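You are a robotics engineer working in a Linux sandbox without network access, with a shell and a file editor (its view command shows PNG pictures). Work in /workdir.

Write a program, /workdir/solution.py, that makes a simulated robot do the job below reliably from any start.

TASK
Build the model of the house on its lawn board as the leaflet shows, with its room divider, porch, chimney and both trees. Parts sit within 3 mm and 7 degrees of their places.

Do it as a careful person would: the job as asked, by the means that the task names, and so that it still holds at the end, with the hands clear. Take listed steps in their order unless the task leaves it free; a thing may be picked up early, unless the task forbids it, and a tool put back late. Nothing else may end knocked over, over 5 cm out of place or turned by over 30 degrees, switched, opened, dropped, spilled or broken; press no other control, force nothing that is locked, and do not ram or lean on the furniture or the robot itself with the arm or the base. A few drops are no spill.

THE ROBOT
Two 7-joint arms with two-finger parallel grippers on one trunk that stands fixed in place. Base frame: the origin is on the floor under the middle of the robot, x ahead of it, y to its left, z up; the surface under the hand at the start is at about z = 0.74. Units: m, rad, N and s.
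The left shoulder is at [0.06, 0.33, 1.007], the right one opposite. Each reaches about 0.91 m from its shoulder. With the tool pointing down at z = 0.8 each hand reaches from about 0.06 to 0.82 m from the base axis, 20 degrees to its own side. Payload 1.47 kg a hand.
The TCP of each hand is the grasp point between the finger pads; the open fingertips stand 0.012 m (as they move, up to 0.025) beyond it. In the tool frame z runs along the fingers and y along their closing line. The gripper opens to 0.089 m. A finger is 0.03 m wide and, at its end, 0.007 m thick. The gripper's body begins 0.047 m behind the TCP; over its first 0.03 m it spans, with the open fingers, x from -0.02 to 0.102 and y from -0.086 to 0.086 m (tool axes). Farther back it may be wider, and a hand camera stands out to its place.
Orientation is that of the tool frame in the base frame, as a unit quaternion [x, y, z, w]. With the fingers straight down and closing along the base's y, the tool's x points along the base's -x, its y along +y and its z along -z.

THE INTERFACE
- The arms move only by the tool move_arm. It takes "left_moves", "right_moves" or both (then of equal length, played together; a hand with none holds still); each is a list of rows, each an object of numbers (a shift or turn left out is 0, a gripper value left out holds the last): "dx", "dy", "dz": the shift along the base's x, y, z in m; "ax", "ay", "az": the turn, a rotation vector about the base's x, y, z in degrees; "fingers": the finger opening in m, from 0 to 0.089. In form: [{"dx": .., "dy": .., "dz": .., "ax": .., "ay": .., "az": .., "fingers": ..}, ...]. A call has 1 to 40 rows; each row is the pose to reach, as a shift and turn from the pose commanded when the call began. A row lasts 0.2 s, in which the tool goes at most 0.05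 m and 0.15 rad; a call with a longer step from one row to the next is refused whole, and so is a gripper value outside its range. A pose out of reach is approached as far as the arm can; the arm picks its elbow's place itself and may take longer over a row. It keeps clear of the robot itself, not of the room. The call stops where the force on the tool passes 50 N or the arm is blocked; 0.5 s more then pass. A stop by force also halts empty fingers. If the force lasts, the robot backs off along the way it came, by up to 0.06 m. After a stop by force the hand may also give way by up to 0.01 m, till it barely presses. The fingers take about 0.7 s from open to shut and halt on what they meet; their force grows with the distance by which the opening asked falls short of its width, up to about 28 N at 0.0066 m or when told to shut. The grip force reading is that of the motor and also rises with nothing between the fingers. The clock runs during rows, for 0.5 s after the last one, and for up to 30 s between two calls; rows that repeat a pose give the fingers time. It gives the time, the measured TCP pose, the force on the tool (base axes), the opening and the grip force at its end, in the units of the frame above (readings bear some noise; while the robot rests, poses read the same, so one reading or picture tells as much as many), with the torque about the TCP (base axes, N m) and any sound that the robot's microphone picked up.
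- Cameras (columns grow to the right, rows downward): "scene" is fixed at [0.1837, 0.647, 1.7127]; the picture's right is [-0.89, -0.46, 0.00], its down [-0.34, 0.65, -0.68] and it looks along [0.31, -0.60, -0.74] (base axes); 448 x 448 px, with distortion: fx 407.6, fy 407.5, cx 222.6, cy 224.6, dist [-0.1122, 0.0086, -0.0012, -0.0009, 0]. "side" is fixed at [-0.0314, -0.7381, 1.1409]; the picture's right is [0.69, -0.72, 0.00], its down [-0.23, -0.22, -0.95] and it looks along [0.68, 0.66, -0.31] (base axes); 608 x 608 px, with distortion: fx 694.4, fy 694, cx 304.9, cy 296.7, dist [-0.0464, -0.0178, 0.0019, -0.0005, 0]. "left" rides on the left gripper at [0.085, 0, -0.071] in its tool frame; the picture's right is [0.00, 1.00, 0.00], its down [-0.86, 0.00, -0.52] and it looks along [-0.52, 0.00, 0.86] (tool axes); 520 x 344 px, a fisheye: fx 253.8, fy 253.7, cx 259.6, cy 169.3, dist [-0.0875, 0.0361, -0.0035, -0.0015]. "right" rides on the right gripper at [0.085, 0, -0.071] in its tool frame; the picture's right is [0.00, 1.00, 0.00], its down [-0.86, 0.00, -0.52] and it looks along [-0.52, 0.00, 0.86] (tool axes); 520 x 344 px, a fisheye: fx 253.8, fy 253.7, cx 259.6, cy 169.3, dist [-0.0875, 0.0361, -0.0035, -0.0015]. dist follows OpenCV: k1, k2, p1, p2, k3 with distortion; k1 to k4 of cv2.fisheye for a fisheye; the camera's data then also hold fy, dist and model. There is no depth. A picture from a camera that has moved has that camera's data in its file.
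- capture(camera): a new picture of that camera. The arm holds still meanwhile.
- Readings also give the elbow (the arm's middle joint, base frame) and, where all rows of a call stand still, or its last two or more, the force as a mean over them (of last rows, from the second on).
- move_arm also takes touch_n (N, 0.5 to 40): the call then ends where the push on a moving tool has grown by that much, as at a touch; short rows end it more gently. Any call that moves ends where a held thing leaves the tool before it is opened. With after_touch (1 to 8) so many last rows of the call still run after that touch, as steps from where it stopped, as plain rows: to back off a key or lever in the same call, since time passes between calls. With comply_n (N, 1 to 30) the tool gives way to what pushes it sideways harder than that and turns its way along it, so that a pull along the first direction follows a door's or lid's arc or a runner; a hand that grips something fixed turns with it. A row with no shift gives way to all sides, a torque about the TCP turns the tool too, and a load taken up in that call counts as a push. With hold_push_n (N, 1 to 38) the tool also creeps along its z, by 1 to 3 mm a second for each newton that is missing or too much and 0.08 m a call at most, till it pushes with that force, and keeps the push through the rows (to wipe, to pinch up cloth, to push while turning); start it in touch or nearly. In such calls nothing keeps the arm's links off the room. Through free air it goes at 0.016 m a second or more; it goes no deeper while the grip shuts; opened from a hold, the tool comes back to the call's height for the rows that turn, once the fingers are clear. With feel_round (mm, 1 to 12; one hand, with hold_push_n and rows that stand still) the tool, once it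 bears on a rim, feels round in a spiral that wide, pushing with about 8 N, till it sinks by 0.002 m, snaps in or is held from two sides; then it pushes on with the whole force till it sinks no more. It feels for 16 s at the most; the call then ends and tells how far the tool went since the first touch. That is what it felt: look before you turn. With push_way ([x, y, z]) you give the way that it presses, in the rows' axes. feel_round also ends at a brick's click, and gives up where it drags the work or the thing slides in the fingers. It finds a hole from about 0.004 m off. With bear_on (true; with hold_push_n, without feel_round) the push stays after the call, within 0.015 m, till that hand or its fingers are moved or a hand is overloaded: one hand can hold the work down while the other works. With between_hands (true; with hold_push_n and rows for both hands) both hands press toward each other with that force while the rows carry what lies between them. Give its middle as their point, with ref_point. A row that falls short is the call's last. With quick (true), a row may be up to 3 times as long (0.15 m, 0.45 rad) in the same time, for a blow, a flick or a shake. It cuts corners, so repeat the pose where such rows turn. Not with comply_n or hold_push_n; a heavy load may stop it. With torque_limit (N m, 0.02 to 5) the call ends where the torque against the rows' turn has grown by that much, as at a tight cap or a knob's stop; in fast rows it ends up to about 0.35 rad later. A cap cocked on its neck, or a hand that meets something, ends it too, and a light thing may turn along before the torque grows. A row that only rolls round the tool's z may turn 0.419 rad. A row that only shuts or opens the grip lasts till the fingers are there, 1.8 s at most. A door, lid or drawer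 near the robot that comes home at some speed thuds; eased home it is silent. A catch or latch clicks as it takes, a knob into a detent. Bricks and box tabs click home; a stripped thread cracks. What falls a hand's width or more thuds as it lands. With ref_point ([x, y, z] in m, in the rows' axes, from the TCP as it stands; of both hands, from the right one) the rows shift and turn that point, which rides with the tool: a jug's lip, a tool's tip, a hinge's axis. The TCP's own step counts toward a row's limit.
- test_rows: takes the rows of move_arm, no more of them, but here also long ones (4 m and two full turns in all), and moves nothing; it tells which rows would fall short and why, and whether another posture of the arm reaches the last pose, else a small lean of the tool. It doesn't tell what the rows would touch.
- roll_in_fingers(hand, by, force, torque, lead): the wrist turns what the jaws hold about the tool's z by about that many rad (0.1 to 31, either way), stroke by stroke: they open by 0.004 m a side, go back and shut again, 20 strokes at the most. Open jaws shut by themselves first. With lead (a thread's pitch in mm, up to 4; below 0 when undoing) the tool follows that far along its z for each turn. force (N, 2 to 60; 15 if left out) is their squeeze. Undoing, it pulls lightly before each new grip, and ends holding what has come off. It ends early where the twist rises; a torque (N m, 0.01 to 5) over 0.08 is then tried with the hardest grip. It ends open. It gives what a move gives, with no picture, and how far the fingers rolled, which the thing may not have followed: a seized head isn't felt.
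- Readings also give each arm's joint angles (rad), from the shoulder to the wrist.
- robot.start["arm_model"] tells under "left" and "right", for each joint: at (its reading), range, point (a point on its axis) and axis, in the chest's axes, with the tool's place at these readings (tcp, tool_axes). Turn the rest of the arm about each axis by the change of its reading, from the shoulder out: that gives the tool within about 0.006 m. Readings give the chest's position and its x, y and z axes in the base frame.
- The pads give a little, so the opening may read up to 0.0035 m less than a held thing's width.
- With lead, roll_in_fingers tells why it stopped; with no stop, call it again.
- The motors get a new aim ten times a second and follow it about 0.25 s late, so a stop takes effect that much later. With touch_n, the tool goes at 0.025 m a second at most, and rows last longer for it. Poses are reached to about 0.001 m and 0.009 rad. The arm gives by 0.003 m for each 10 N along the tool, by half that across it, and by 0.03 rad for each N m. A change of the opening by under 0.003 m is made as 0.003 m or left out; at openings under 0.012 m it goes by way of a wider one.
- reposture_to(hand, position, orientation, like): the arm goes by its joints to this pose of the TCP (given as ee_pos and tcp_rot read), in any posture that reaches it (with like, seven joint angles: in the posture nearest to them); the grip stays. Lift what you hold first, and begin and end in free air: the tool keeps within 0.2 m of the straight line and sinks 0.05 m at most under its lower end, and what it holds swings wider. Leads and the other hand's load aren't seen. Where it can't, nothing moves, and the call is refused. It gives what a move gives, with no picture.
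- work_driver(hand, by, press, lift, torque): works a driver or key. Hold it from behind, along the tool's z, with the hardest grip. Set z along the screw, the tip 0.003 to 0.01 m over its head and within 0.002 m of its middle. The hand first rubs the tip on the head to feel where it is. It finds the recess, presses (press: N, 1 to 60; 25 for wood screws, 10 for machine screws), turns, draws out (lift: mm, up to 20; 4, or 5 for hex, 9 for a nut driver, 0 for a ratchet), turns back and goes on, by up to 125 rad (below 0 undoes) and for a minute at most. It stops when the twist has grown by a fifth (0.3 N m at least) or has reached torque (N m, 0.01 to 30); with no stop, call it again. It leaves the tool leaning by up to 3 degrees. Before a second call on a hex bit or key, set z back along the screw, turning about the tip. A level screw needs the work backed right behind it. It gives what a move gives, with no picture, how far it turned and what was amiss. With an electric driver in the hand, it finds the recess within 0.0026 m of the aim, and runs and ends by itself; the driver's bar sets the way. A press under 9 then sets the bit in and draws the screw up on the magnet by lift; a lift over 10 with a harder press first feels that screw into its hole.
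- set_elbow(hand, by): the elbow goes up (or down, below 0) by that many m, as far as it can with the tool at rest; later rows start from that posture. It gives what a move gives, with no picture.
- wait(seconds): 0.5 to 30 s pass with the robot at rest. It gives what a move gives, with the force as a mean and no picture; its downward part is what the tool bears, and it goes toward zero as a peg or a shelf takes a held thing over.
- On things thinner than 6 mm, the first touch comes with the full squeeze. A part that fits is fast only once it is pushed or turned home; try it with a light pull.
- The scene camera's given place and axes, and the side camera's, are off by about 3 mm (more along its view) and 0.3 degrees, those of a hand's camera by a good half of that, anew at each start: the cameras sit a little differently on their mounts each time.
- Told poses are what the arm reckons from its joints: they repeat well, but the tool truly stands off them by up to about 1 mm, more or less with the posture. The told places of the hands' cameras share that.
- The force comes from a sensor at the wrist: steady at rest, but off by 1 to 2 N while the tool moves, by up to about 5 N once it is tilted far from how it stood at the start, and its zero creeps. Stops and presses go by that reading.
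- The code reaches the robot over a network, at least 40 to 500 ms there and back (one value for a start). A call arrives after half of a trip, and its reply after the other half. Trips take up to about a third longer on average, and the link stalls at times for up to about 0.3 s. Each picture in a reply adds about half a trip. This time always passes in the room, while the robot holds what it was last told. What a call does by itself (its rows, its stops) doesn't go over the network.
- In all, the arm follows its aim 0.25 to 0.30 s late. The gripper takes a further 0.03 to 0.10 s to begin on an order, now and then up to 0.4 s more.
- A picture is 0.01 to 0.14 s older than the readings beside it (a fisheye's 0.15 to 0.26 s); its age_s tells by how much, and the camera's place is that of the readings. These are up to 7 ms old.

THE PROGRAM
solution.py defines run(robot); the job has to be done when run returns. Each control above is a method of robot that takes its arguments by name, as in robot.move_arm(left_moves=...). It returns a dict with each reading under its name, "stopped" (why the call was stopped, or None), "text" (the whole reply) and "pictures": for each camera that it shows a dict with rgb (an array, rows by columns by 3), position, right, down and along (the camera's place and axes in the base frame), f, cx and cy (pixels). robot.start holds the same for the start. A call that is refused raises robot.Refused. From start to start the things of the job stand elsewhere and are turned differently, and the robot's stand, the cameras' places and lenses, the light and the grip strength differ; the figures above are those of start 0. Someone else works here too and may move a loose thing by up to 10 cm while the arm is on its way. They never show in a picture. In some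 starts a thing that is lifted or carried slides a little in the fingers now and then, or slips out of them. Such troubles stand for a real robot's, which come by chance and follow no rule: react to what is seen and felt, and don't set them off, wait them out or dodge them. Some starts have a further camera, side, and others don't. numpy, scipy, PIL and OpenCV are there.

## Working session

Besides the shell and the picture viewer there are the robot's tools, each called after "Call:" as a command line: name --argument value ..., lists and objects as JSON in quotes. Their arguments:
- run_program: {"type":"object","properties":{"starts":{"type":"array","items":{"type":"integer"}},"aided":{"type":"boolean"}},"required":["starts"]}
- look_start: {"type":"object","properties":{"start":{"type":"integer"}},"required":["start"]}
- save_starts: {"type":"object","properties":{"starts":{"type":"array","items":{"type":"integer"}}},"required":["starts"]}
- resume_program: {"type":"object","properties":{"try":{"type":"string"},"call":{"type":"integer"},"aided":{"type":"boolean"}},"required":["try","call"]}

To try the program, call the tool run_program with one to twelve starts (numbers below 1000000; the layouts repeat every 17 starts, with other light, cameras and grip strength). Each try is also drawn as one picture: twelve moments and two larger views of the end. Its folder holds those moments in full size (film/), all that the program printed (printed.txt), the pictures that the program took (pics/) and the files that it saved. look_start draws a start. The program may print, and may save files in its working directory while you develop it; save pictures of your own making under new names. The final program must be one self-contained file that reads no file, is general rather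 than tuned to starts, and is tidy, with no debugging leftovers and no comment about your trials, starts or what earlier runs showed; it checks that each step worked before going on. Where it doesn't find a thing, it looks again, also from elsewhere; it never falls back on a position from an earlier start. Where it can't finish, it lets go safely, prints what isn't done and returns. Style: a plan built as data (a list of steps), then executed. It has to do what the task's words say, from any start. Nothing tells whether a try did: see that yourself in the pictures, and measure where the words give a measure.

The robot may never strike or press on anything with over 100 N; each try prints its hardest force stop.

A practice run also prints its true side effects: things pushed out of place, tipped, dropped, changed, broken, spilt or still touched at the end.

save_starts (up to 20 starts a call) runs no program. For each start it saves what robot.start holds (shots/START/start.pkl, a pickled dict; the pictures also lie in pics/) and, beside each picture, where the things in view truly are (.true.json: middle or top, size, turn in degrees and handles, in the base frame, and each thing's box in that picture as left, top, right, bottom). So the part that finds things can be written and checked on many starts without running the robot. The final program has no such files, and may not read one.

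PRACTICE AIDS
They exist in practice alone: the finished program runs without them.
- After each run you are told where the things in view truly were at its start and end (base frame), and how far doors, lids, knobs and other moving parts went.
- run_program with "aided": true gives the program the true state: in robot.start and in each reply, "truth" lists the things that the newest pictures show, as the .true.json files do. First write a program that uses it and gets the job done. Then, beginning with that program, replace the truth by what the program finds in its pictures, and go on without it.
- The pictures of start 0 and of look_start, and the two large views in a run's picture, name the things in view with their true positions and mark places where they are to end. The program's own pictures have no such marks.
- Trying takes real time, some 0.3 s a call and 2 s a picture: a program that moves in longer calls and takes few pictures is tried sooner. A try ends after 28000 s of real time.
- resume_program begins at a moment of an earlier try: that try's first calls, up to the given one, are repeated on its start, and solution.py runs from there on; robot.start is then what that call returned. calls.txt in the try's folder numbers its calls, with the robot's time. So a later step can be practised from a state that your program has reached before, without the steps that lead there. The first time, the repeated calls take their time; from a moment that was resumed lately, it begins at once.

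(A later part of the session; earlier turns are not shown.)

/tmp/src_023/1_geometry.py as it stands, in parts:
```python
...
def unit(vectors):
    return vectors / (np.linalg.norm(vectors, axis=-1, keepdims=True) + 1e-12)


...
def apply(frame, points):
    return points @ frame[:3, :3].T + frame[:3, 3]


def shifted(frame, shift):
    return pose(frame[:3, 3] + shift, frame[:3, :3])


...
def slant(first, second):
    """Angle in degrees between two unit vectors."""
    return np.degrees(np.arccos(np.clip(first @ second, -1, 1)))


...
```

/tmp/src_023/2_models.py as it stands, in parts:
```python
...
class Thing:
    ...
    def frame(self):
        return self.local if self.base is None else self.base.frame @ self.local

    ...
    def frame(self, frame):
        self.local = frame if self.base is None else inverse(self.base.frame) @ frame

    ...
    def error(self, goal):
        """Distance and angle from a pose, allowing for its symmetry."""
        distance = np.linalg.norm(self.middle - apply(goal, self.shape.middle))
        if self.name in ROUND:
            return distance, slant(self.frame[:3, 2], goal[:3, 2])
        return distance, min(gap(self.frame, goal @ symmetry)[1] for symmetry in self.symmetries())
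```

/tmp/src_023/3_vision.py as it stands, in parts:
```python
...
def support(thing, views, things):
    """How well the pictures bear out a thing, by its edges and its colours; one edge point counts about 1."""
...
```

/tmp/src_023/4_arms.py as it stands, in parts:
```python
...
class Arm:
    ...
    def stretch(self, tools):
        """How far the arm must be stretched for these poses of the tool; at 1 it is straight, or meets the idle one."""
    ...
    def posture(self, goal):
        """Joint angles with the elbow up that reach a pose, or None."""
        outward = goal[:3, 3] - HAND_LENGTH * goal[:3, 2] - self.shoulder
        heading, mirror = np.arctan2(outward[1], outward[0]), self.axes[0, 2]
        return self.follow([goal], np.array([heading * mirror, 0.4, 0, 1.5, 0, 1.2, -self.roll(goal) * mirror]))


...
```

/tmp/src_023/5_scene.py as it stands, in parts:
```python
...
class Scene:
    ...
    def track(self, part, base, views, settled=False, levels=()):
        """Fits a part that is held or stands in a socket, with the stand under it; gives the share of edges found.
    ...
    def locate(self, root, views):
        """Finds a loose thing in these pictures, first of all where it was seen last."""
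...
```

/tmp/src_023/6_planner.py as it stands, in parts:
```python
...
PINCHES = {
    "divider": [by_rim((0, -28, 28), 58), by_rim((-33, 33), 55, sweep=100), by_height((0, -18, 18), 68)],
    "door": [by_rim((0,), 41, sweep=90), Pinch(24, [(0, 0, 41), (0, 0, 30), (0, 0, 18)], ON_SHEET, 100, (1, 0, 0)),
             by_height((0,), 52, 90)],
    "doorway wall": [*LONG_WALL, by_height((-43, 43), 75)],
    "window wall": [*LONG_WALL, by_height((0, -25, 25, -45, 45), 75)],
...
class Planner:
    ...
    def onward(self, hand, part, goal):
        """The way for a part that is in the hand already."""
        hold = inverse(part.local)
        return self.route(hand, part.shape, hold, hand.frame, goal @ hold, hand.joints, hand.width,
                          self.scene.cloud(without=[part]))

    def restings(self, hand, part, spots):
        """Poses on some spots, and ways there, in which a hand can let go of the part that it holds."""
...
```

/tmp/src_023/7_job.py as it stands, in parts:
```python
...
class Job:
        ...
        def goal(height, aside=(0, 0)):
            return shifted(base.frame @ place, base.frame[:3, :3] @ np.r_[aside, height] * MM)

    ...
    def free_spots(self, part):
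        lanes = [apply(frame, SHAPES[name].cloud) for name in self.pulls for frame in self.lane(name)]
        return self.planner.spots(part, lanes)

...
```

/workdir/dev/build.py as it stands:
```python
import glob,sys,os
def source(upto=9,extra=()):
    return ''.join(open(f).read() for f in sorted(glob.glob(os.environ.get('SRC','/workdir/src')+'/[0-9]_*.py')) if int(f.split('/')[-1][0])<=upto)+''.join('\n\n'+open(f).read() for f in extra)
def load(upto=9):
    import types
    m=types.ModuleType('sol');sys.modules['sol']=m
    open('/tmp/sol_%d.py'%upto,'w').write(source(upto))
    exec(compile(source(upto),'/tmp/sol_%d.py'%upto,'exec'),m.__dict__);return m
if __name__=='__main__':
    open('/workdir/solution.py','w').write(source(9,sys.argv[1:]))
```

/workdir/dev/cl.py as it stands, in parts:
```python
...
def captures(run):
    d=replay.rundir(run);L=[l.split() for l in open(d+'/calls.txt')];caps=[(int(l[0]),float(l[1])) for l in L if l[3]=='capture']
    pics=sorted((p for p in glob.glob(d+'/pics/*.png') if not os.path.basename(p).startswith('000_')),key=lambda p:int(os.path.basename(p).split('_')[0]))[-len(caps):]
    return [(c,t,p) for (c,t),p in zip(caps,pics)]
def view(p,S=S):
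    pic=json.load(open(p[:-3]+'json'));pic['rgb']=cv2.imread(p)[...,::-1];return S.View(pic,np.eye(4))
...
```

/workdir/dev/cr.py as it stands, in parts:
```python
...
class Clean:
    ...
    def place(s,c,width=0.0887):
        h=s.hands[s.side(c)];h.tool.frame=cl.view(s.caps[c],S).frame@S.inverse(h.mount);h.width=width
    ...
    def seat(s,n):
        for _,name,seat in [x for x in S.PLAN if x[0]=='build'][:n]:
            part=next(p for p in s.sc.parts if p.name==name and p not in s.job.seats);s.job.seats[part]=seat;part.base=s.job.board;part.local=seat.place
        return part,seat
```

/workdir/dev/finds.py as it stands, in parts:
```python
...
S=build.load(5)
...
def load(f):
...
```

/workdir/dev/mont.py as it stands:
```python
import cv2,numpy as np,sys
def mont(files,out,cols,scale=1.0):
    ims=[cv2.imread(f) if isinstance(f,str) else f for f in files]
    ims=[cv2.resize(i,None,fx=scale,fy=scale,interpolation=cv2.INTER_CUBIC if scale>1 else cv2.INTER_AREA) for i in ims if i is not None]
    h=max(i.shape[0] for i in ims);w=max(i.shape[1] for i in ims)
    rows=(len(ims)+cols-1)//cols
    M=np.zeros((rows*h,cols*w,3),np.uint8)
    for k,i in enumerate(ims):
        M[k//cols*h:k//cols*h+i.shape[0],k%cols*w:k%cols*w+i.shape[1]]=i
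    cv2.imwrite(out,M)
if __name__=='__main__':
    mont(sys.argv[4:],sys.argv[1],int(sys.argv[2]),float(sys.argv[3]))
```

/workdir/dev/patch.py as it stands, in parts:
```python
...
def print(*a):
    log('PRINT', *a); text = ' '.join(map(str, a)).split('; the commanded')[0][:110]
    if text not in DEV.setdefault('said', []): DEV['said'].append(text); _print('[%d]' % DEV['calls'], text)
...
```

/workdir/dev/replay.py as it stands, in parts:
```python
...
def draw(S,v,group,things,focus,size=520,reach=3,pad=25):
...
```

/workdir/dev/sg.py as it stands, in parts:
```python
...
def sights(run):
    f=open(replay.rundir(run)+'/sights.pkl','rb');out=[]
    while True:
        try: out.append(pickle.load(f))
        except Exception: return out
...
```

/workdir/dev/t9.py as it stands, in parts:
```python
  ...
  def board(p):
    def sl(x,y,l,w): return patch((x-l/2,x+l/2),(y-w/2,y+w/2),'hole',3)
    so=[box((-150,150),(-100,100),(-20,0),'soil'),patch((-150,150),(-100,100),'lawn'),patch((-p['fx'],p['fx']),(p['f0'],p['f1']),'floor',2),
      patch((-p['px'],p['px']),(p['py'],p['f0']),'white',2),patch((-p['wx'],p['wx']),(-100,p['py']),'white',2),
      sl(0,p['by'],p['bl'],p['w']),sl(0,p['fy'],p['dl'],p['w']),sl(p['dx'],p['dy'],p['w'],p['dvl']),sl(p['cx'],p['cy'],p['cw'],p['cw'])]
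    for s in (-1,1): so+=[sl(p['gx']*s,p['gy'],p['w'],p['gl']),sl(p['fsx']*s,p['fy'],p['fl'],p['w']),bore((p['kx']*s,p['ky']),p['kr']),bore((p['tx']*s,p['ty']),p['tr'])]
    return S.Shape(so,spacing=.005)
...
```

```bash
cd /workdir/dev; cat > x.py <<'EOF'
import sys,glob,numpy as np,sg,fx,replay
from finds import S,mont
ims=[]
for run,call,name in (('21.133',538,'canopy'),('21.133',955,'chimney')):
    for r in sg.sights(run):
        if fx.NAMES[r['part']]!=name or r['views'][-1]['call']!=call: continue
        sc,p,base,views=sg.load(run,r);f=p.frame;sup0=S.support(p,views,sc.known);e0=sg.error(r,p)
        s=sc.track(p,base,views,settled=r.get('settled',False));print(name,sup0,s,S.support(p,views,sc.known),e0,sg.error(r,p))
        ims+=[replay.draw(S,v,[p],sc.known,p,300,pad=22) for v in views]
mont(ims,'/workdir/view/a.png',4)
EOF
export OMP_NUM_THREADS=1 OPENBLAS_NUM_THREADS=1; python3 x.py;  grep -h "confirm canopy" ../runs/02[01]_*/log.txt | cut -c1-150
```

```text
canopy 62.61312193294501 0.35802469135802467 62.47783281772666 [ 6. -0.  1.  0.  9.] [ 6. -0.  1.  0.  9.]
chimney 9.359623274525347 0.3898305084745763 5.4640149882547515 [-1.  1.  2.  0.  0.] [-1.  1.  2.  0.  0.]
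 544   992  confirm canopy size 9593 see 0.03 share 0.94 [-0.2 -0.2 -0.4 -0.  -0.  -0.1] true[ 1.4  0.7 -0.2] t0
 392   658  confirm canopy size 7816 see 0.07 share 0.94 [ 0.3  0.9 -0.4  0.3 -3.5 -0.2] true[-1.8 -0.1  0.1] t0
 353   692  confirm canopy size 8296 see 0.07 share 0.94 [ 0.3 -0.3 -0.6  0.5 -0.7 -0.2] true[-2.1 -0.2  0.7] t0
 509   892  confirm canopy size 7876 see 0.11 share 0.92 [ 0.1  1.2 -0.8  0.  -0.4 -0.4] true[-2.   0.2 -0.9] t0
 552   974  confirm canopy size 2231 see 0.06 share 0.74 [-0.   0.  -0.1 -0.1 -0.  -0.1] true[-2.1 -3.2  1.5] t0
 532   951  confirm canopy size 8642 see 0.06 share 0.96 [ 0.8 -0.7 -0.5  0.3 -3.4  0.1] true[-1.7 -0.3  1. ] t0
 593  1065  confirm canopy size 8142 see 0.06 share 0.94 [ 0.8  0.9 -0.4 -0.4 -3.5  0. ] true[-0.8  0.8  0.1] t0
 362   667  confirm canopy size 9645 see 0.10 share 0.90 [ 0.5 -0.5 -0.5  0.1 -1.5  0.2] true[-1.8 -0.8 -0.6] t0
 409   875  confirm canopy size 8106 see 0.05 share 0.94 [ 0.5 -0.3 -0.6 -0.2 -2.1 -0.1] true[-2.4 -0.6  0.6] t0
 602  1167  confirm canopy size 8640 see 0.06 share 0.95 [ 0.4 -0.7 -0.9 -0.1 -2.7  0.1] true[-1.4 -0.2  0.3] t0
 645  1257  confirm canopy size 2238 see 0.04 share 0.81 [ 0.  -0.1 -0.1  0.  -0.  -0. ] true[-1.5 -0.1  0.1] t0
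 415   663  confirm canopy size 8603 see 0.05 share 0.95 [ 0.7  0.4 -0.5 -0.3 -3.1  0.3] true[-0.4  0.1  1.3] t0
 458   745  confirm canopy size 2220 see 0.05 share 0.85 [ 0.1 -0.1 -0.1 -0.  -0.   0. ] true[-0.7 -0.9  1.7] t0
 364   605  confirm canopy size 8182 see 0.05 share 0.94 [ 0.3 -0.2 -0.9 -0.  -2.6 -0. ] true[-1.5  0.8 -0.4] t0
 410   709  confirm canopy size 2223 see 0.06 share 0.82 [ 0.1 -0.2 -0.2  0.  -0.   0. ] true[-0.5  0.1  1.6] t0
 494   923  confirm canopy size 8938 see 0.05 share 0.93 [ 0.4 -0.3 -0.7 -0.2 -3.3  0.1] true[-0.5  0.5  0.3] t0
 555  1045  confirm canopy size 2237 see 0.04 share 0.80 [ 0.1 -0.1 -0.2  0.  -0.  -0. ] true[0.8 0.6 1. ] t0
 365   589  confirm canopy size 9178 see 0.06 share 0.93 [ 0.5 -0.6 -0.8  0.1 -2.5 -0.5] true[-1.8  0.8  1.1] t0
 492   806  confirm canopy size 11082 see 0.02 share 0.94 [-0.1  0.3 -0.6 -0.2 -1.1 -0.1] true[-1.4 -0.2 -0.1] t0
 538   914  confirm canopy size 2249 see 0.14 share 0.36 LOST 
 791  1304  confirm canopy size 9721 see 0.07 share 0.92 [ 0.2 -0.3 -0.6  0.1 -1.7 -0.1] true[-1.7 -0.7  0.5] t0
 498   862  confirm canopy size 8005 see 0.07 share 0.93 [ 0.3 -0.2 -0.9 -0.1 -2.7  0.1] true[-2.  -1.4 -0.1] t0
 660  1234  confirm canopy size 8153 see 0.06 share 0.95 [ 0.5  1.1 -0.7 -0.1 -2.7  0.3] true[-2.2  0.9  0.7] t0
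 505   888  confirm canopy size 8319 see 0.06 share 0.94 [ 0.5 -0.5 -0.7  0.1 -4.   0.1] true[-1.6 -0.9 -0.2] t0
```

View /workdir/view/a.png

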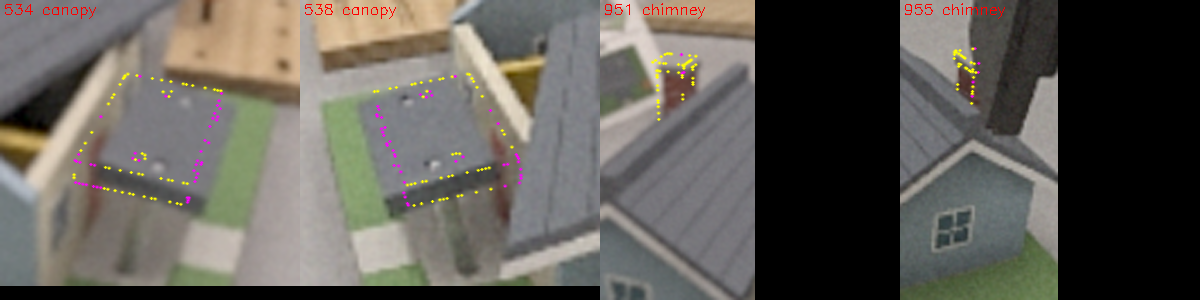

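View /workdir/runs/023_start142/film.png

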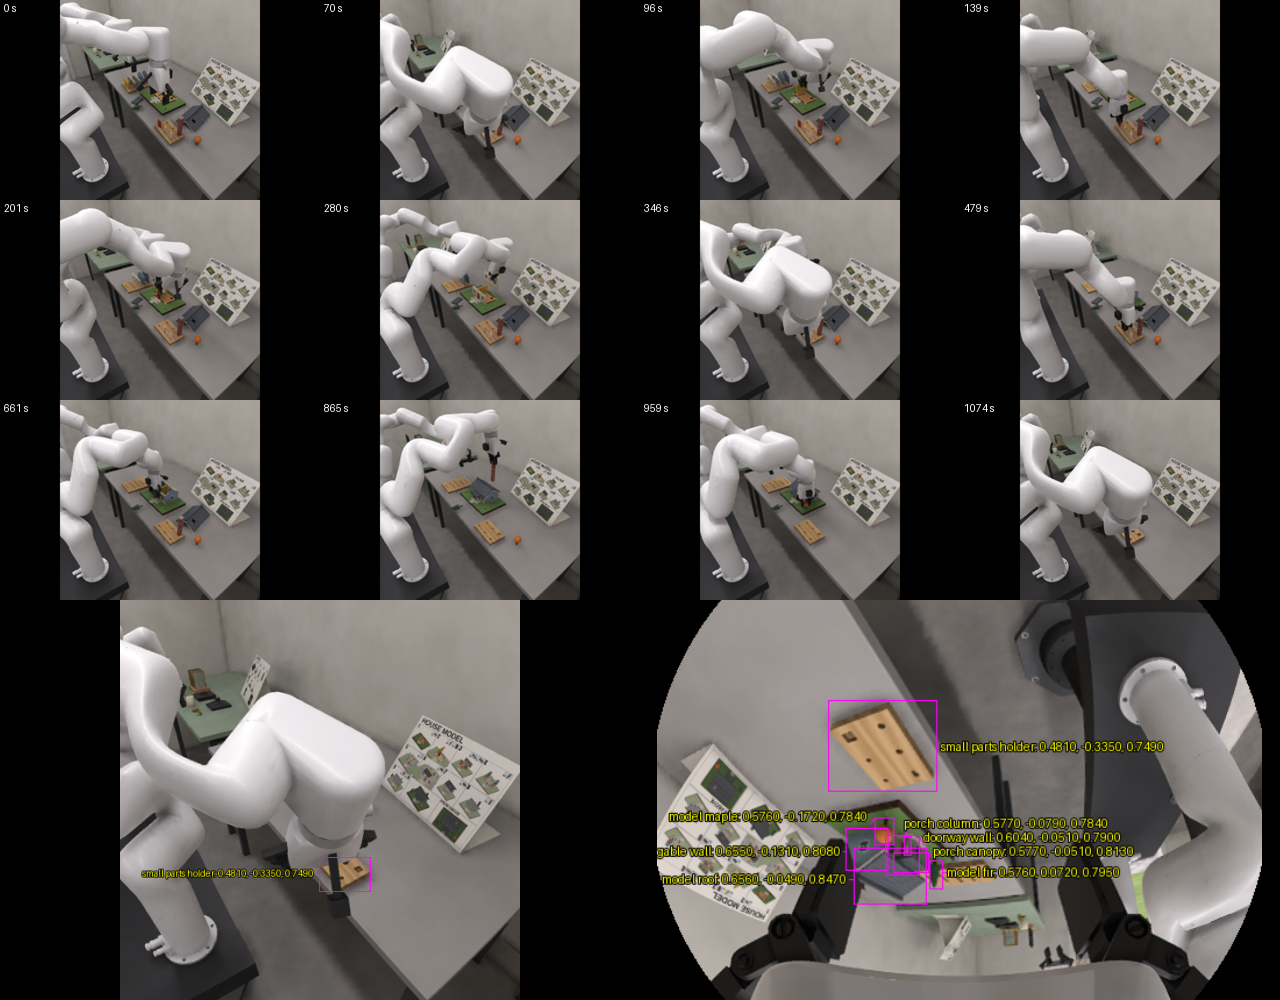

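```bash
cd /workdir/dev; export OMP_NUM_THREADS=1 OPENBLAS_NUM_THREADS=1; D=0.45 python3 cl.py 23.142 540 790 0.565 -0.05 0.805 0.07
```

```text
36
```

View /workdir/view/a.png

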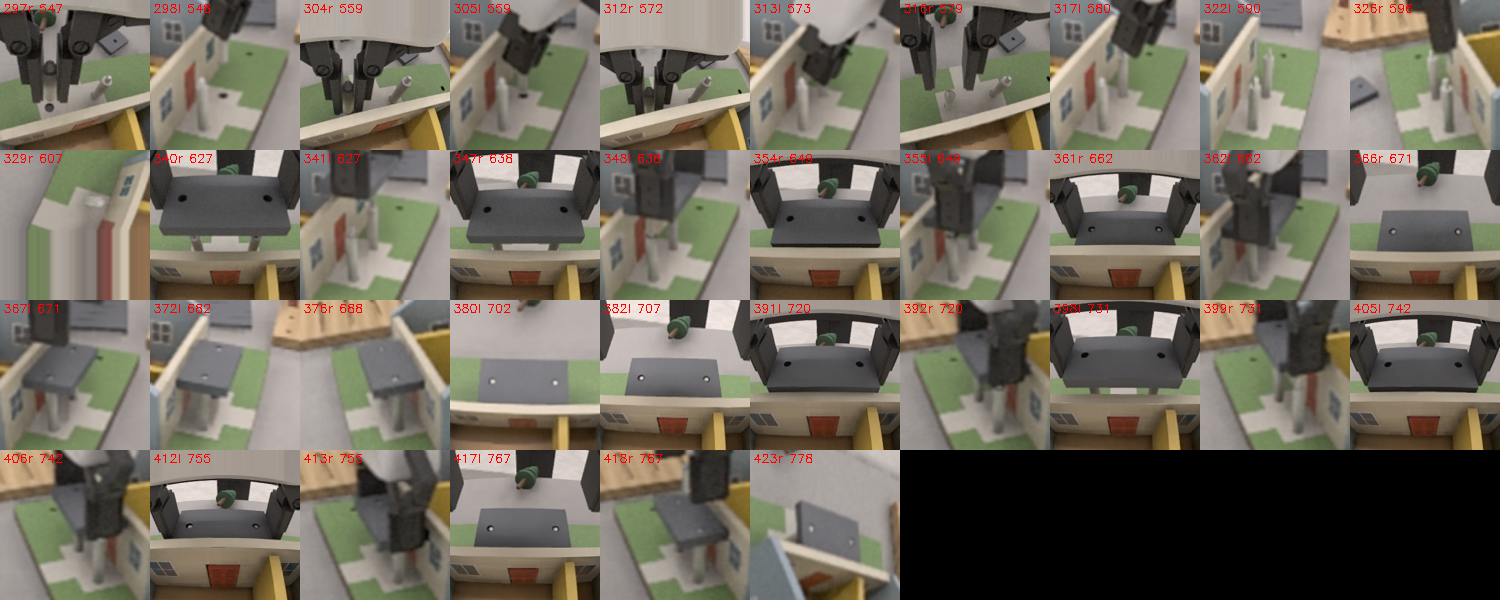

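```bash
cd /workdir/dev; export OMP_NUM_THREADS=1 OPENBLAS_NUM_THREADS=1; python3 - <<'EOF'
import cl,numpy as np,os
np.set_printoptions(precision=3,suppress=True)
caps=cl.captures('23.145');print(len(caps),caps[-1][:2])
for c,t,p in caps:
    if t>950:
        v=cl.view(p);tool=v.origin
        print(c,int(t),os.path.basename(p).split('_')[1][0],(v.origin*1e3).astype(int),end=' | ')
EOF
```

```text
416 (1296, 2091.8)
585 962 r [ 787 -101 1130] | 586 963 l [ 604  216 1000] | 592 972 r [ 788 -106 1090] | 593 972 l [ 604  216 1000] | 597 982 r [ 786 -103  994] | 598 982 l [ 604  216 1000] | 603 992 r [ 786 -105  983] | 604 992 l [ 604  216 1000] | 607 999 r [ 778 -104 1027] | 608 999 l [ 604  216 1000] | 613 1009 r [ 466 -519 1068] | 615 1011 r [ 464 -517  911] | 621 1022 l [ 549  264 1001] | 625 1029 r [ 549 -370 1000] | 628 1036 r [ 689 -383 1017] | 630 1039 r [ 702 -382  827] | 639 1053 r [ 615 -163  964] | 640 1053 l [ 498  151 1000] | 646 1063 r [ 615 -165  925] | 647 1063 l [ 498  151 1000] | 651 1070 r [ 617 -167  922] | 652 1070 l [ 498  151 1000] | 654 1074 r [ 617 -168  927] | 655 1075 l [ 498  151 1000] | 661 1084 r [ 616 -165  922] | 662 1084 l [ 498  151 1000] | 664 1088 r [ 616 -164  926] | 665 1089 l [ 498  151 1000] | 669 1096 r [ 615 -166  922] | 670 1096 l [ 498  151 1000] | 672 1100 r [ 615 -166  926] | 673 1100 l [ 498  151 1000] | 678 1108 r [ 615 -166  922] | 679 1108 l [ 498  151 1000] | 681 1113 r [ 615 -166  927] | 682 1113 l [ 498  151 1000] | 688 1122 r [ 616 -167  922] | 689 1122 l [ 498  151 1000] | 691 1127 r [ 616 -167  926] | 692 1127 l [ 499  151 1000] | 698 1136 r [ 613 -164  922] | 699 1136 l [ 498  151 1000] | 701 1140 r [ 613 -164  927] | 702 1140 l [ 499  151 1000] | 708 1149 r [ 615 -168  922] | 709 1150 l [ 498  151 1000] | 711 1154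 r [ 615 -168  927] | 712 1154 l [ 498  151 1000] | 718 1163 r [ 613 -162  922] | 719 1163 l [ 498  151 1000] | 721 1168 r [ 613 -163  927] | 722 1168 l [ 499  151 1000] | 733 1192 l [ 346  337 1088] | 735 1194 l [ 542  324 1088] | 737 1196 l [ 533   98 1088] | 739 1198 l [ 334  100 1087] | 743 1209 r [ 346 -338 1088] | 745 1211 r [ 542 -322 1087] | 747 1214 r [ 534 -100 1087] | 749 1216 r [ 336 -100 1088] | 752 1234 l [ 551  262 1000] | 756 1239 r [ 552 -369 1000] | 759 1267 r [ 588 -100 1069] | 761 1270 r [ 588 -100  902] | 772 1287 r [ 668 -453  868] | 773 1288 l [ 470 -135 1002] | 778 1296 r [ 668 -451  882] | 783 1305 r [ 710 -444 1036] | 785 1308 r [ 743 -450  849] | 794 1322 r [ 603 -181  965] | 795 1322 l [ 500  154 1000] | 801 1331 r [ 599 -194  924] | 802 1332 l [ 500  154 1000] | 808 1340 r [ 601 -196  920] | 809 1340 l [ 500  154 1000] | 811 1345 r [ 600 -196  925] | 812 1345 l [ 500  154 1000] | 818 1354 r [ 600 -194  920] | 819 1354 l [ 500  154 1000] | 821 1358 r [ 600 -194  924] | 822 1358 l [ 500  154 1000] | 827 1366 r [ 602 -195  920] | 828 1366 l [ 500  154 1000] | 830 1370 r [ 602 -195  924] | 831 1370 l [ 500  154 1000] | 836 1377 r [ 599 -193  920] | 837 1378 l [ 500  154 1000] | 839 1382 r [ 599 -193  924] | 840 1382 l [ 500  154 1000] | 846 1391 r [ 602 -194  920] | 847 1391 l [ 500  154 1000] | 849 1395 r [ 602 -194  924] | 850 1395 l [ 500  154 1000] | 856 1404 r [ 598 -196  920] | 857 1404 l [ 500  154 1000] | 859 1408 r [ 597 -196  924] | 860 1408 l [ 500  154 1000] | 865 1416 r [ 598 -194  920] | 866 1416 l [ 500  154 1000] | 868 1420 r [ 598 -195  924] | 869 1420 l [ 500  154 1000] | 875 1428 r [ 598 -192  920] | 876 1428 l [ 500  154 1000] | 878 1432 r [ 598 -192  924] | 879 1432 l [ 500  154 1000] | 890 1456 l [ 346  337 1088] | 892 1458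 l [ 542  324 1088] | 894 1460 l [ 534   99 1087] | 896 1462 l [ 335  100 1088] | 900 1473 r [ 347 -338 1089] | 902 1475 r [ 542 -323 1087] | 904 1477 r [ 535 -100 1088] | 906 1479 r [ 335 -100 1088] | 909 1493 l [ 551  264 1001] | 913 1500 r [ 550 -370 1000] | 917 1508 r [ 647 -131 1083] | 920 1513 l [ 549  263 1001] | 924 1519 r [ 549 -368 1000] | 927 1524 r [ 636 -291 1048] | 930 1529 l [ 548  265 1000] | 934 1536 r [ 548 -371 1000] | 937 1542 r [ 646 -152 1090] | 940 1547 l [ 549  264 1000] | 944 1553 r [ 549 -369 1000] | 947 1560 r [ 647 -197 1095] | 950 1566 l [ 549  263 1001] | 954 1571 r [ 550 -368 1000] | 957 1575 r [ 588 -263 1068] | 959 1577 r [ 588 -262  933] | 968 1589 r [ 586 -256  894] | 969 1589 l [ 494  142 1000] | 972 1594 r [ 586 -254  895] | 973 1594 l [ 494  142 1000] | 977 1601 r [ 586 -254  891] | 978 1601 l [ 494  142 1000] | 980 1605 r [ 586 -254  898] | 981 1605 l [ 494  142 1000] | 984 1611 r [ 586 -254  892] | 985 1611 l [ 494  142 1000] | 987 1616 r [ 586 -254  897] | 988 1616 l [ 494  142 1000] | 994 1625 r [ 586 -257  891] | 995 1625 l [ 494  142 1000] | 997 1629 r [ 585 -257  896] | 998 1629 l [ 494  142 1000] | 1004 1638 r [ 585 -253  891] | 1005 1638 l [ 494  142 1000] | 1007 1643 r [ 585 -254  896] | 1008 1643 l [ 495  142 1000] | 1014 1651 r [ 585 -254  891] | 1015 1651 l [ 494  142 1000] | 1017 1656 r [ 585 -254  897] | 1018 1656 l [ 494  142 1000] | 1021 1661 r [ 584 -254  891] | 1022 1662 l [ 494  142 1000] | 1024 1666 r [ 584 -254  896] | 1025 1666 l [ 494  142 1000] | 1031 1675 r [ 584 -257  890] | 1032 1675 l [ 494  142 1000] | 1034 1679 r [ 583 -257  896] | 1035 1679 l [ 494  142 1000] | 1042 1690 r [ 587 -254  885] | 1043 1690 l [ 494  142 1000] | 1046 1695 r [ 585 -255  893] | 1047 1695 l [ 494  142 1000] | 1053 1703 r [ 587 -255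  937] | 1054 1703 l [ 494  142 1000] | 1060 1713 r [ 586 -255  892] | 1061 1713 l [ 494  142 1000] | 1065 1721 r [ 588 -254  886] | 1066 1721 l [ 494  142 1000] | 1068 1724 r [ 588 -254  895] | 1069 1725 l [ 494  142 1000] | 1076 1736 r [ 588 -256  886] | 1077 1736 l [ 494  142 1000] | 1079 1740 r [ 588 -256  894] | 1080 1740 l [ 494  142 1000] | 1087 1752 r [ 587 -256  885] | 1088 1752 l [ 494  142 1000] | 1090 1756 r [ 588 -256  894] | 1091 1756 l [ 494  142 1000] | 1098 1767 r [ 587 -254  885] | 1099 1768 l [ 494  142 1000] | 1102 1773 r [ 586 -255  895] | 1103 1773 l [ 494  142 1000] | 1108 1782 r [ 590 -255  886] | 1109 1782 l [ 494  142 1000] | 1112 1787 r [ 589 -255  896] | 1113 1787 l [ 494  142 1000] | 1120 1799 r [ 588 -255  885] | 1121 1799 l [ 494  142 1000] | 1123 1804 r [ 589 -256  894] | 1124 1804 l [ 494  142 1000] | 1131 1815 r [ 589 -256  886] | 1132 1815 l [ 494  142 1000] | 1134 1819 r [ 589 -256  895] | 1135 1819 l [ 494  142 1000] | 1139 1827 r [ 589 -252  886] | 1140 1827 l [ 494  142 1000] | 1142 1832 r [ 589 -252  895] | 1143 1832 l [ 494  142 1000] | 1152 1851 r [ 593 -409  897] | 1153 1851 l [ 405 -136 1002] | 1158 1859 r [ 591 -408  910] | 1163 1869 l [ 550  265 1000] | 1167 1874 r [ 551 -367 1000] | 1170 1879 r [ 532 -478 1101] | 1172 1882 r [ 531 -478  909] | 1181 1895 r [ 609 -292  866] | 1182 1895 l [ 494  155 1001] | 1188 1906 r [ 609 -293  817] | 1189 1906 l [ 494  154 1001] | 1195 1916 r [ 609 -292  805] | 1196 1916 l [ 494  154 1001] | 1199 1923 r [ 609 -321  839] | 1200 1923 l [ 494  154 1001] | 1205 1936 l [ 530  407 1108] | 1207 1939 l [531 407 904] | 1219 1956 l [ 347  337 1089] | 1221 1958 l [ 543  324 1087] | 1223 1961 l [ 535   98 1088] | 1225 1963 l [ 334  101 1087] | 1229 1974 r [ 346 -337 1089] | 1231 1976 r [ 542 -325 1088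] | 1233 1979 r [ 534 -100 1088] | 1235 1981 r [ 336  -99 1088] | 1238 1996 l [ 552  265 1000] | 1242 2002 r [ 552 -368 1000] | 1246 2012 l [ 576  293 1108] | 1248 2015 l [577 293 909] | 1258 2031 l [487  38 840] | 1259 2031 r [ 501 -242 1000] | 1265 2041 l [487  37 784] | 1266 2041 r [ 501 -242 1000] | 1272 2051 l [486  38 780] | 1273 2051 r [ 501 -242 1000] | 1275 2056 l [486  38 786] | 1276 2056 r [ 501 -242 1000] | 1282 2067 l [488  38 771] | 1283 2067 r [ 501 -242 1000] | 1286 2075 l [454  29 801] | 1287 2075 r [ 501 -242 1000] | 1292 2086 l [ 549  265 1000] | 1296 2091 r [ 548 -368 1000] | 
```

View /workdir/runs/023_start145/film.png

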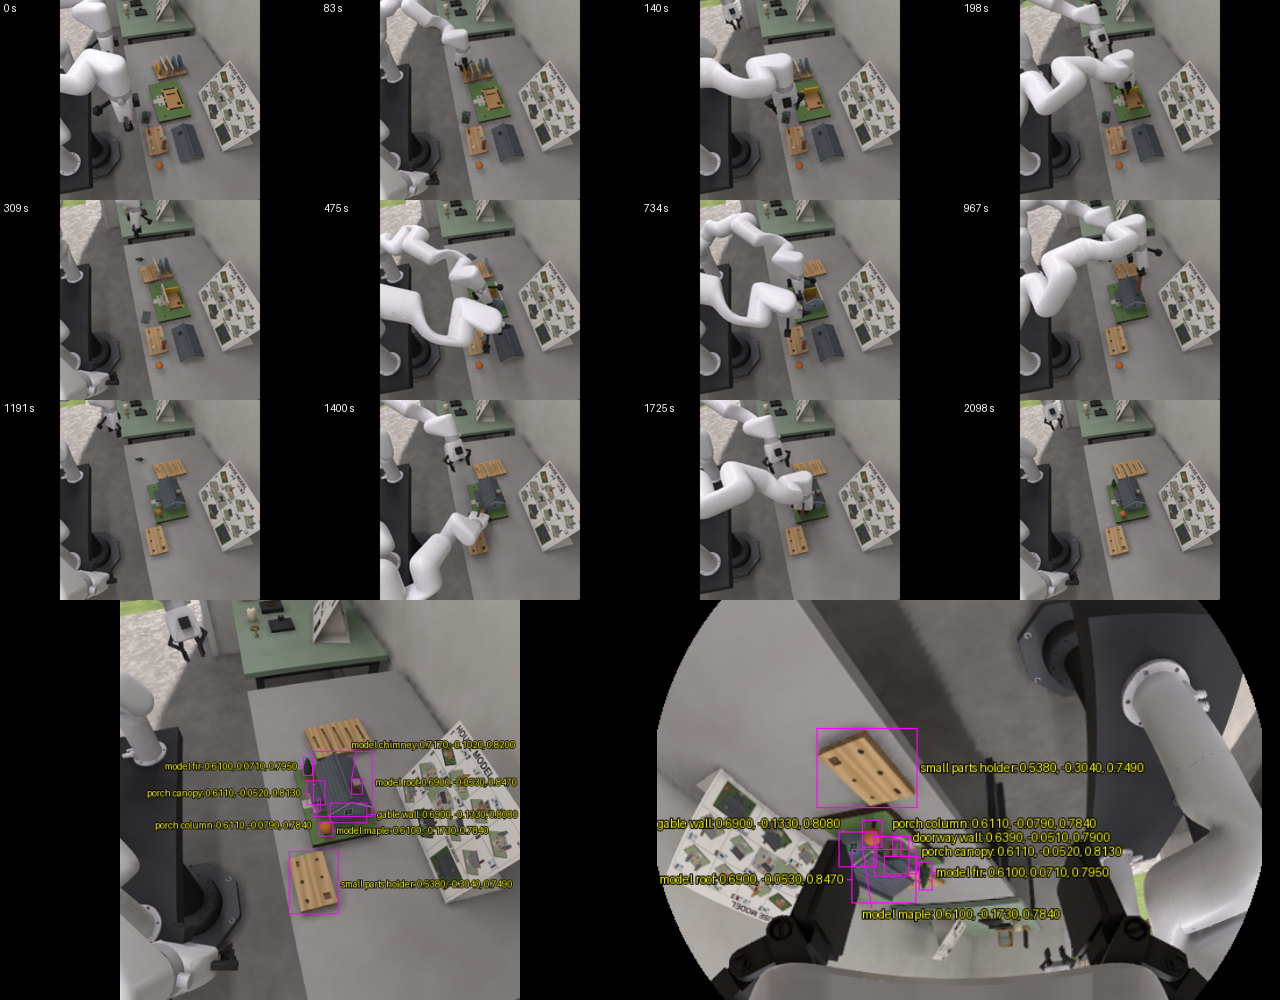

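```bash
cd /workdir/dev; cat > x.py <<'EOF'
from cr import *
from mont import mont
np.set_printoptions(precision=3,suppress=True)
c=Clean('23.145');sc=c.sc;part,seat=c.seat(12);b=c.job.board;print(b.middle)
c.place(621);c.place(625);vs=[c.view(621),c.view(625)];print(sc.locate(b,vs),b.middle)
h=c.hands['right'];goal=b.frame@seat.place
for call in (639,721,878,1142):
    c.place(call,.038);t=h.frame;print(call,'tool',t[:3,3],'z',t[:3,2],'x',t[:3,0],'stretch',h.arm.stretch(t),[h.arm.stretch(S.shifted(t,dz*S.Z)).round(3) for dz in (.01,.03,.05)],h.arm.posture(t),'cam angle',S.slant(S.unit(S.apply(t,np.array([.085,0,-.071]))-goal[:3,3]),S.Z))
    h.joints=h.arm.posture(t);h.pinch=S.PINCHES['maple'][0]
    part.base=h.tool;part.frame=S.shifted(goal,.017*S.Z);print('  onward',c.job.planner.onward(h,part,goal) is not None,len(list(__import__('itertools').islice(c.job.planner.restings(h,part,c.job.free_spots(part)),3))))
pickle.dump(c.job.board.local,open('/tmp/b145.pkl','wb'))
EOF
export OMP_NUM_THREADS=1 OPENBLAS_NUM_THREADS=1; time python3 x.py
```

```text
[ 0.683 -0.051  0.748]
True [ 0.667 -0.052  0.75 ]
639 tool [ 0.605 -0.181  0.856] z [ 0.322  0.557 -0.765] x [0.385 0.662 0.643] stretch 0.6076065227951153 [np.float64(0.608), np.float64(0.611), np.float64(0.615)] [ 0.154  0.299  0.     2.136  1.208  0.566 -1.907] cam angle 2.60000653323081
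  onward True 3
721 tool [ 0.604 -0.181  0.818] z [ 0.339  0.557 -0.759] x [0.39  0.651 0.651] stretch 0.6012899122336094 [np.float64(0.601), np.float64(0.6), np.float64(0.601)] [ 0.166  0.38   0.     2.131  1.362  0.528 -2.056] cam angle 2.842723626516675
  onward True 3
878 tool [ 0.605 -0.182  0.815] z [ 0.429  0.724 -0.54 ] x [0.278 0.463 0.842] stretch 0.5811041012374176 [np.float64(0.578), np.float64(0.574), np.float64(0.572)] [ 0.051  0.435  0.     2.158  1.735  0.791 -2.482] cam angle 8.158912861062266
  onward True 3
1142 tool [ 0.611 -0.171  0.825] z [-0.018 -0.008 -1.   ] x [-0.26  -0.965  0.012] stretch 0.7803882098247921 [np.float64(0.783), np.float64(0.788), np.float64(0.794)] [ 0.283  0.518  0.     1.756 -0.003  0.886  2.119] cam angle 29.490667804347904
  onward True 3
real	1m1.853s
user	0m58.014s
sys	0m3.279s
```

```bash
cd /workdir; sed -n 718,732p runs/023_start145/calls.txt; cat > solution.py <<'EOF'
import pickle


def run(robot):
    reply = robot.wait(seconds=0.5)
    for key in ("right_ee_pos", "right_tcp_rot", "right_joint angles", "right_grip_width"):
        print(key, reply[key])
    print(robot.start.get("arm_model", {}).get("right", {}).get("range"))
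EOF
```

```text
718 1163.3 s capture
719 1163.4 s capture
720 1168.0 s move_arm
721 1168.0 s capture
722 1168.1 s capture
723 1172.5 s move_arm
724 1173.5 s move_arm
725 1175.8 s reposture_to
726 1178.4 s move_arm
727 1179.6 s move_arm
728 1181.2 s move_arm
729 1182.8 s move_arm
730 1186.3 s reposture_to
731 1191.2 s reposture_to
732 1192.2 s move_arm
```

Call:
resume_program --try "023_start145" --call 723 --aided false

```text
start 145: the program ran to its end; ended at 1174 s after 1 calls; force stops 0; side effects: model maple is still touched; picture: runs/024_start145/film.png
truly, at the start (base frame, m): room divider middle [0.673, 0.219, 0.784], turned -86.0 degrees; doorway wall middle [0.717, 0.222, 0.788], turned -86.0 degrees; window wall middle [0.761, 0.225, 0.788], turned -86.0 degrees; gable wall middle [0.805, 0.229, 0.806], turned -86.0 degrees; gable wall middle [0.849, 0.232, 0.806], turned -86.0 degrees; model door middle [0.509, -0.249, 0.777], turned -89.0 degrees; porch column middle [0.51, -0.305, 0.782], turned -89.0 degrees; porch column middle [0.511, -0.361, 0.782], turned -89.0 degrees; model fir middle [0.505, -0.153, 0.765], turned -171.0 degrees; model maple middle [0.52, -0.451, 0.772], turned 141.0 degrees; model chimney middle [0.567, -0.36, 0.818], turned -89.0 degrees; porch canopy middle [0.514, -0.14, 0.745], turned -110.0 degrees; model roof middle [0.701, -0.357, 0.771], turned 88.0 degrees; small parts holder middle [0.538, -0.304, 0.749], turned -89.0 degrees; lawn board middle [0.68, -0.05, 0.75], turned -90.0 degrees
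truly, at the end (base frame, m): room divider middle [0.691, -0.017, 0.786], turned 180.0 degrees; doorway wall middle [0.639, -0.052, 0.79], turned -90.0 degrees; window wall middle [0.741, -0.052, 0.79], turned -90.0 degrees; gable wall middle [0.689, -0.133, 0.808], turned 0.0 degrees; gable wall middle [0.69, 0.029, 0.808], turned 0.0 degrees; model door middle [0.639, -0.051, 0.779], turned -90.0 degrees; porch column middle [0.611, -0.024, 0.784], turned -90.0 degrees; porch column middle [0.611, -0.08, 0.784], turned -46.0 degrees; model fir middle [0.565, 0.388, 0.755], turned -122.0 degrees; model maple middle [0.608, -0.174, 0.8], turned 167.0 degrees; model chimney middle [0.717, -0.102, 0.82], turned -90.0 degrees; porch canopy middle [0.611, -0.052, 0.813], turned -91.0 degrees; model roof middle [0.69, -0.053, 0.847], turned -90.0 degrees; small parts holder middle [0.538, -0.304, 0.749], turned -89.0 degrees; lawn board middle [0.665, -0.051, 0.75], turned -90.0 degrees; wall holder middle [0.762, 0.226, 0.749], turned -86.0 degrees
right_ee_pos [0.6042, -0.1794, 0.822]
right_tcp_rot [0.816, 0.462, 0.303, -0.169]
right_joint angles [-0.646, 0.539, 0.883, 2.196, 0.833, 0.206, -1.751]
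right_grip_width 0.0368
[[-3.05433, 3.05433], [-2.02458, 2.05949], [-3.05433, 3.05433], [-0.05236, 3.15905], [-3.05433, 3.05433], [-1.65806, 3.10669], [-3.05433, 3.05433]]
```

```bash
cd /workdir; cp /tmp/solution_023.py solution.py
```

```text
(no output)
```

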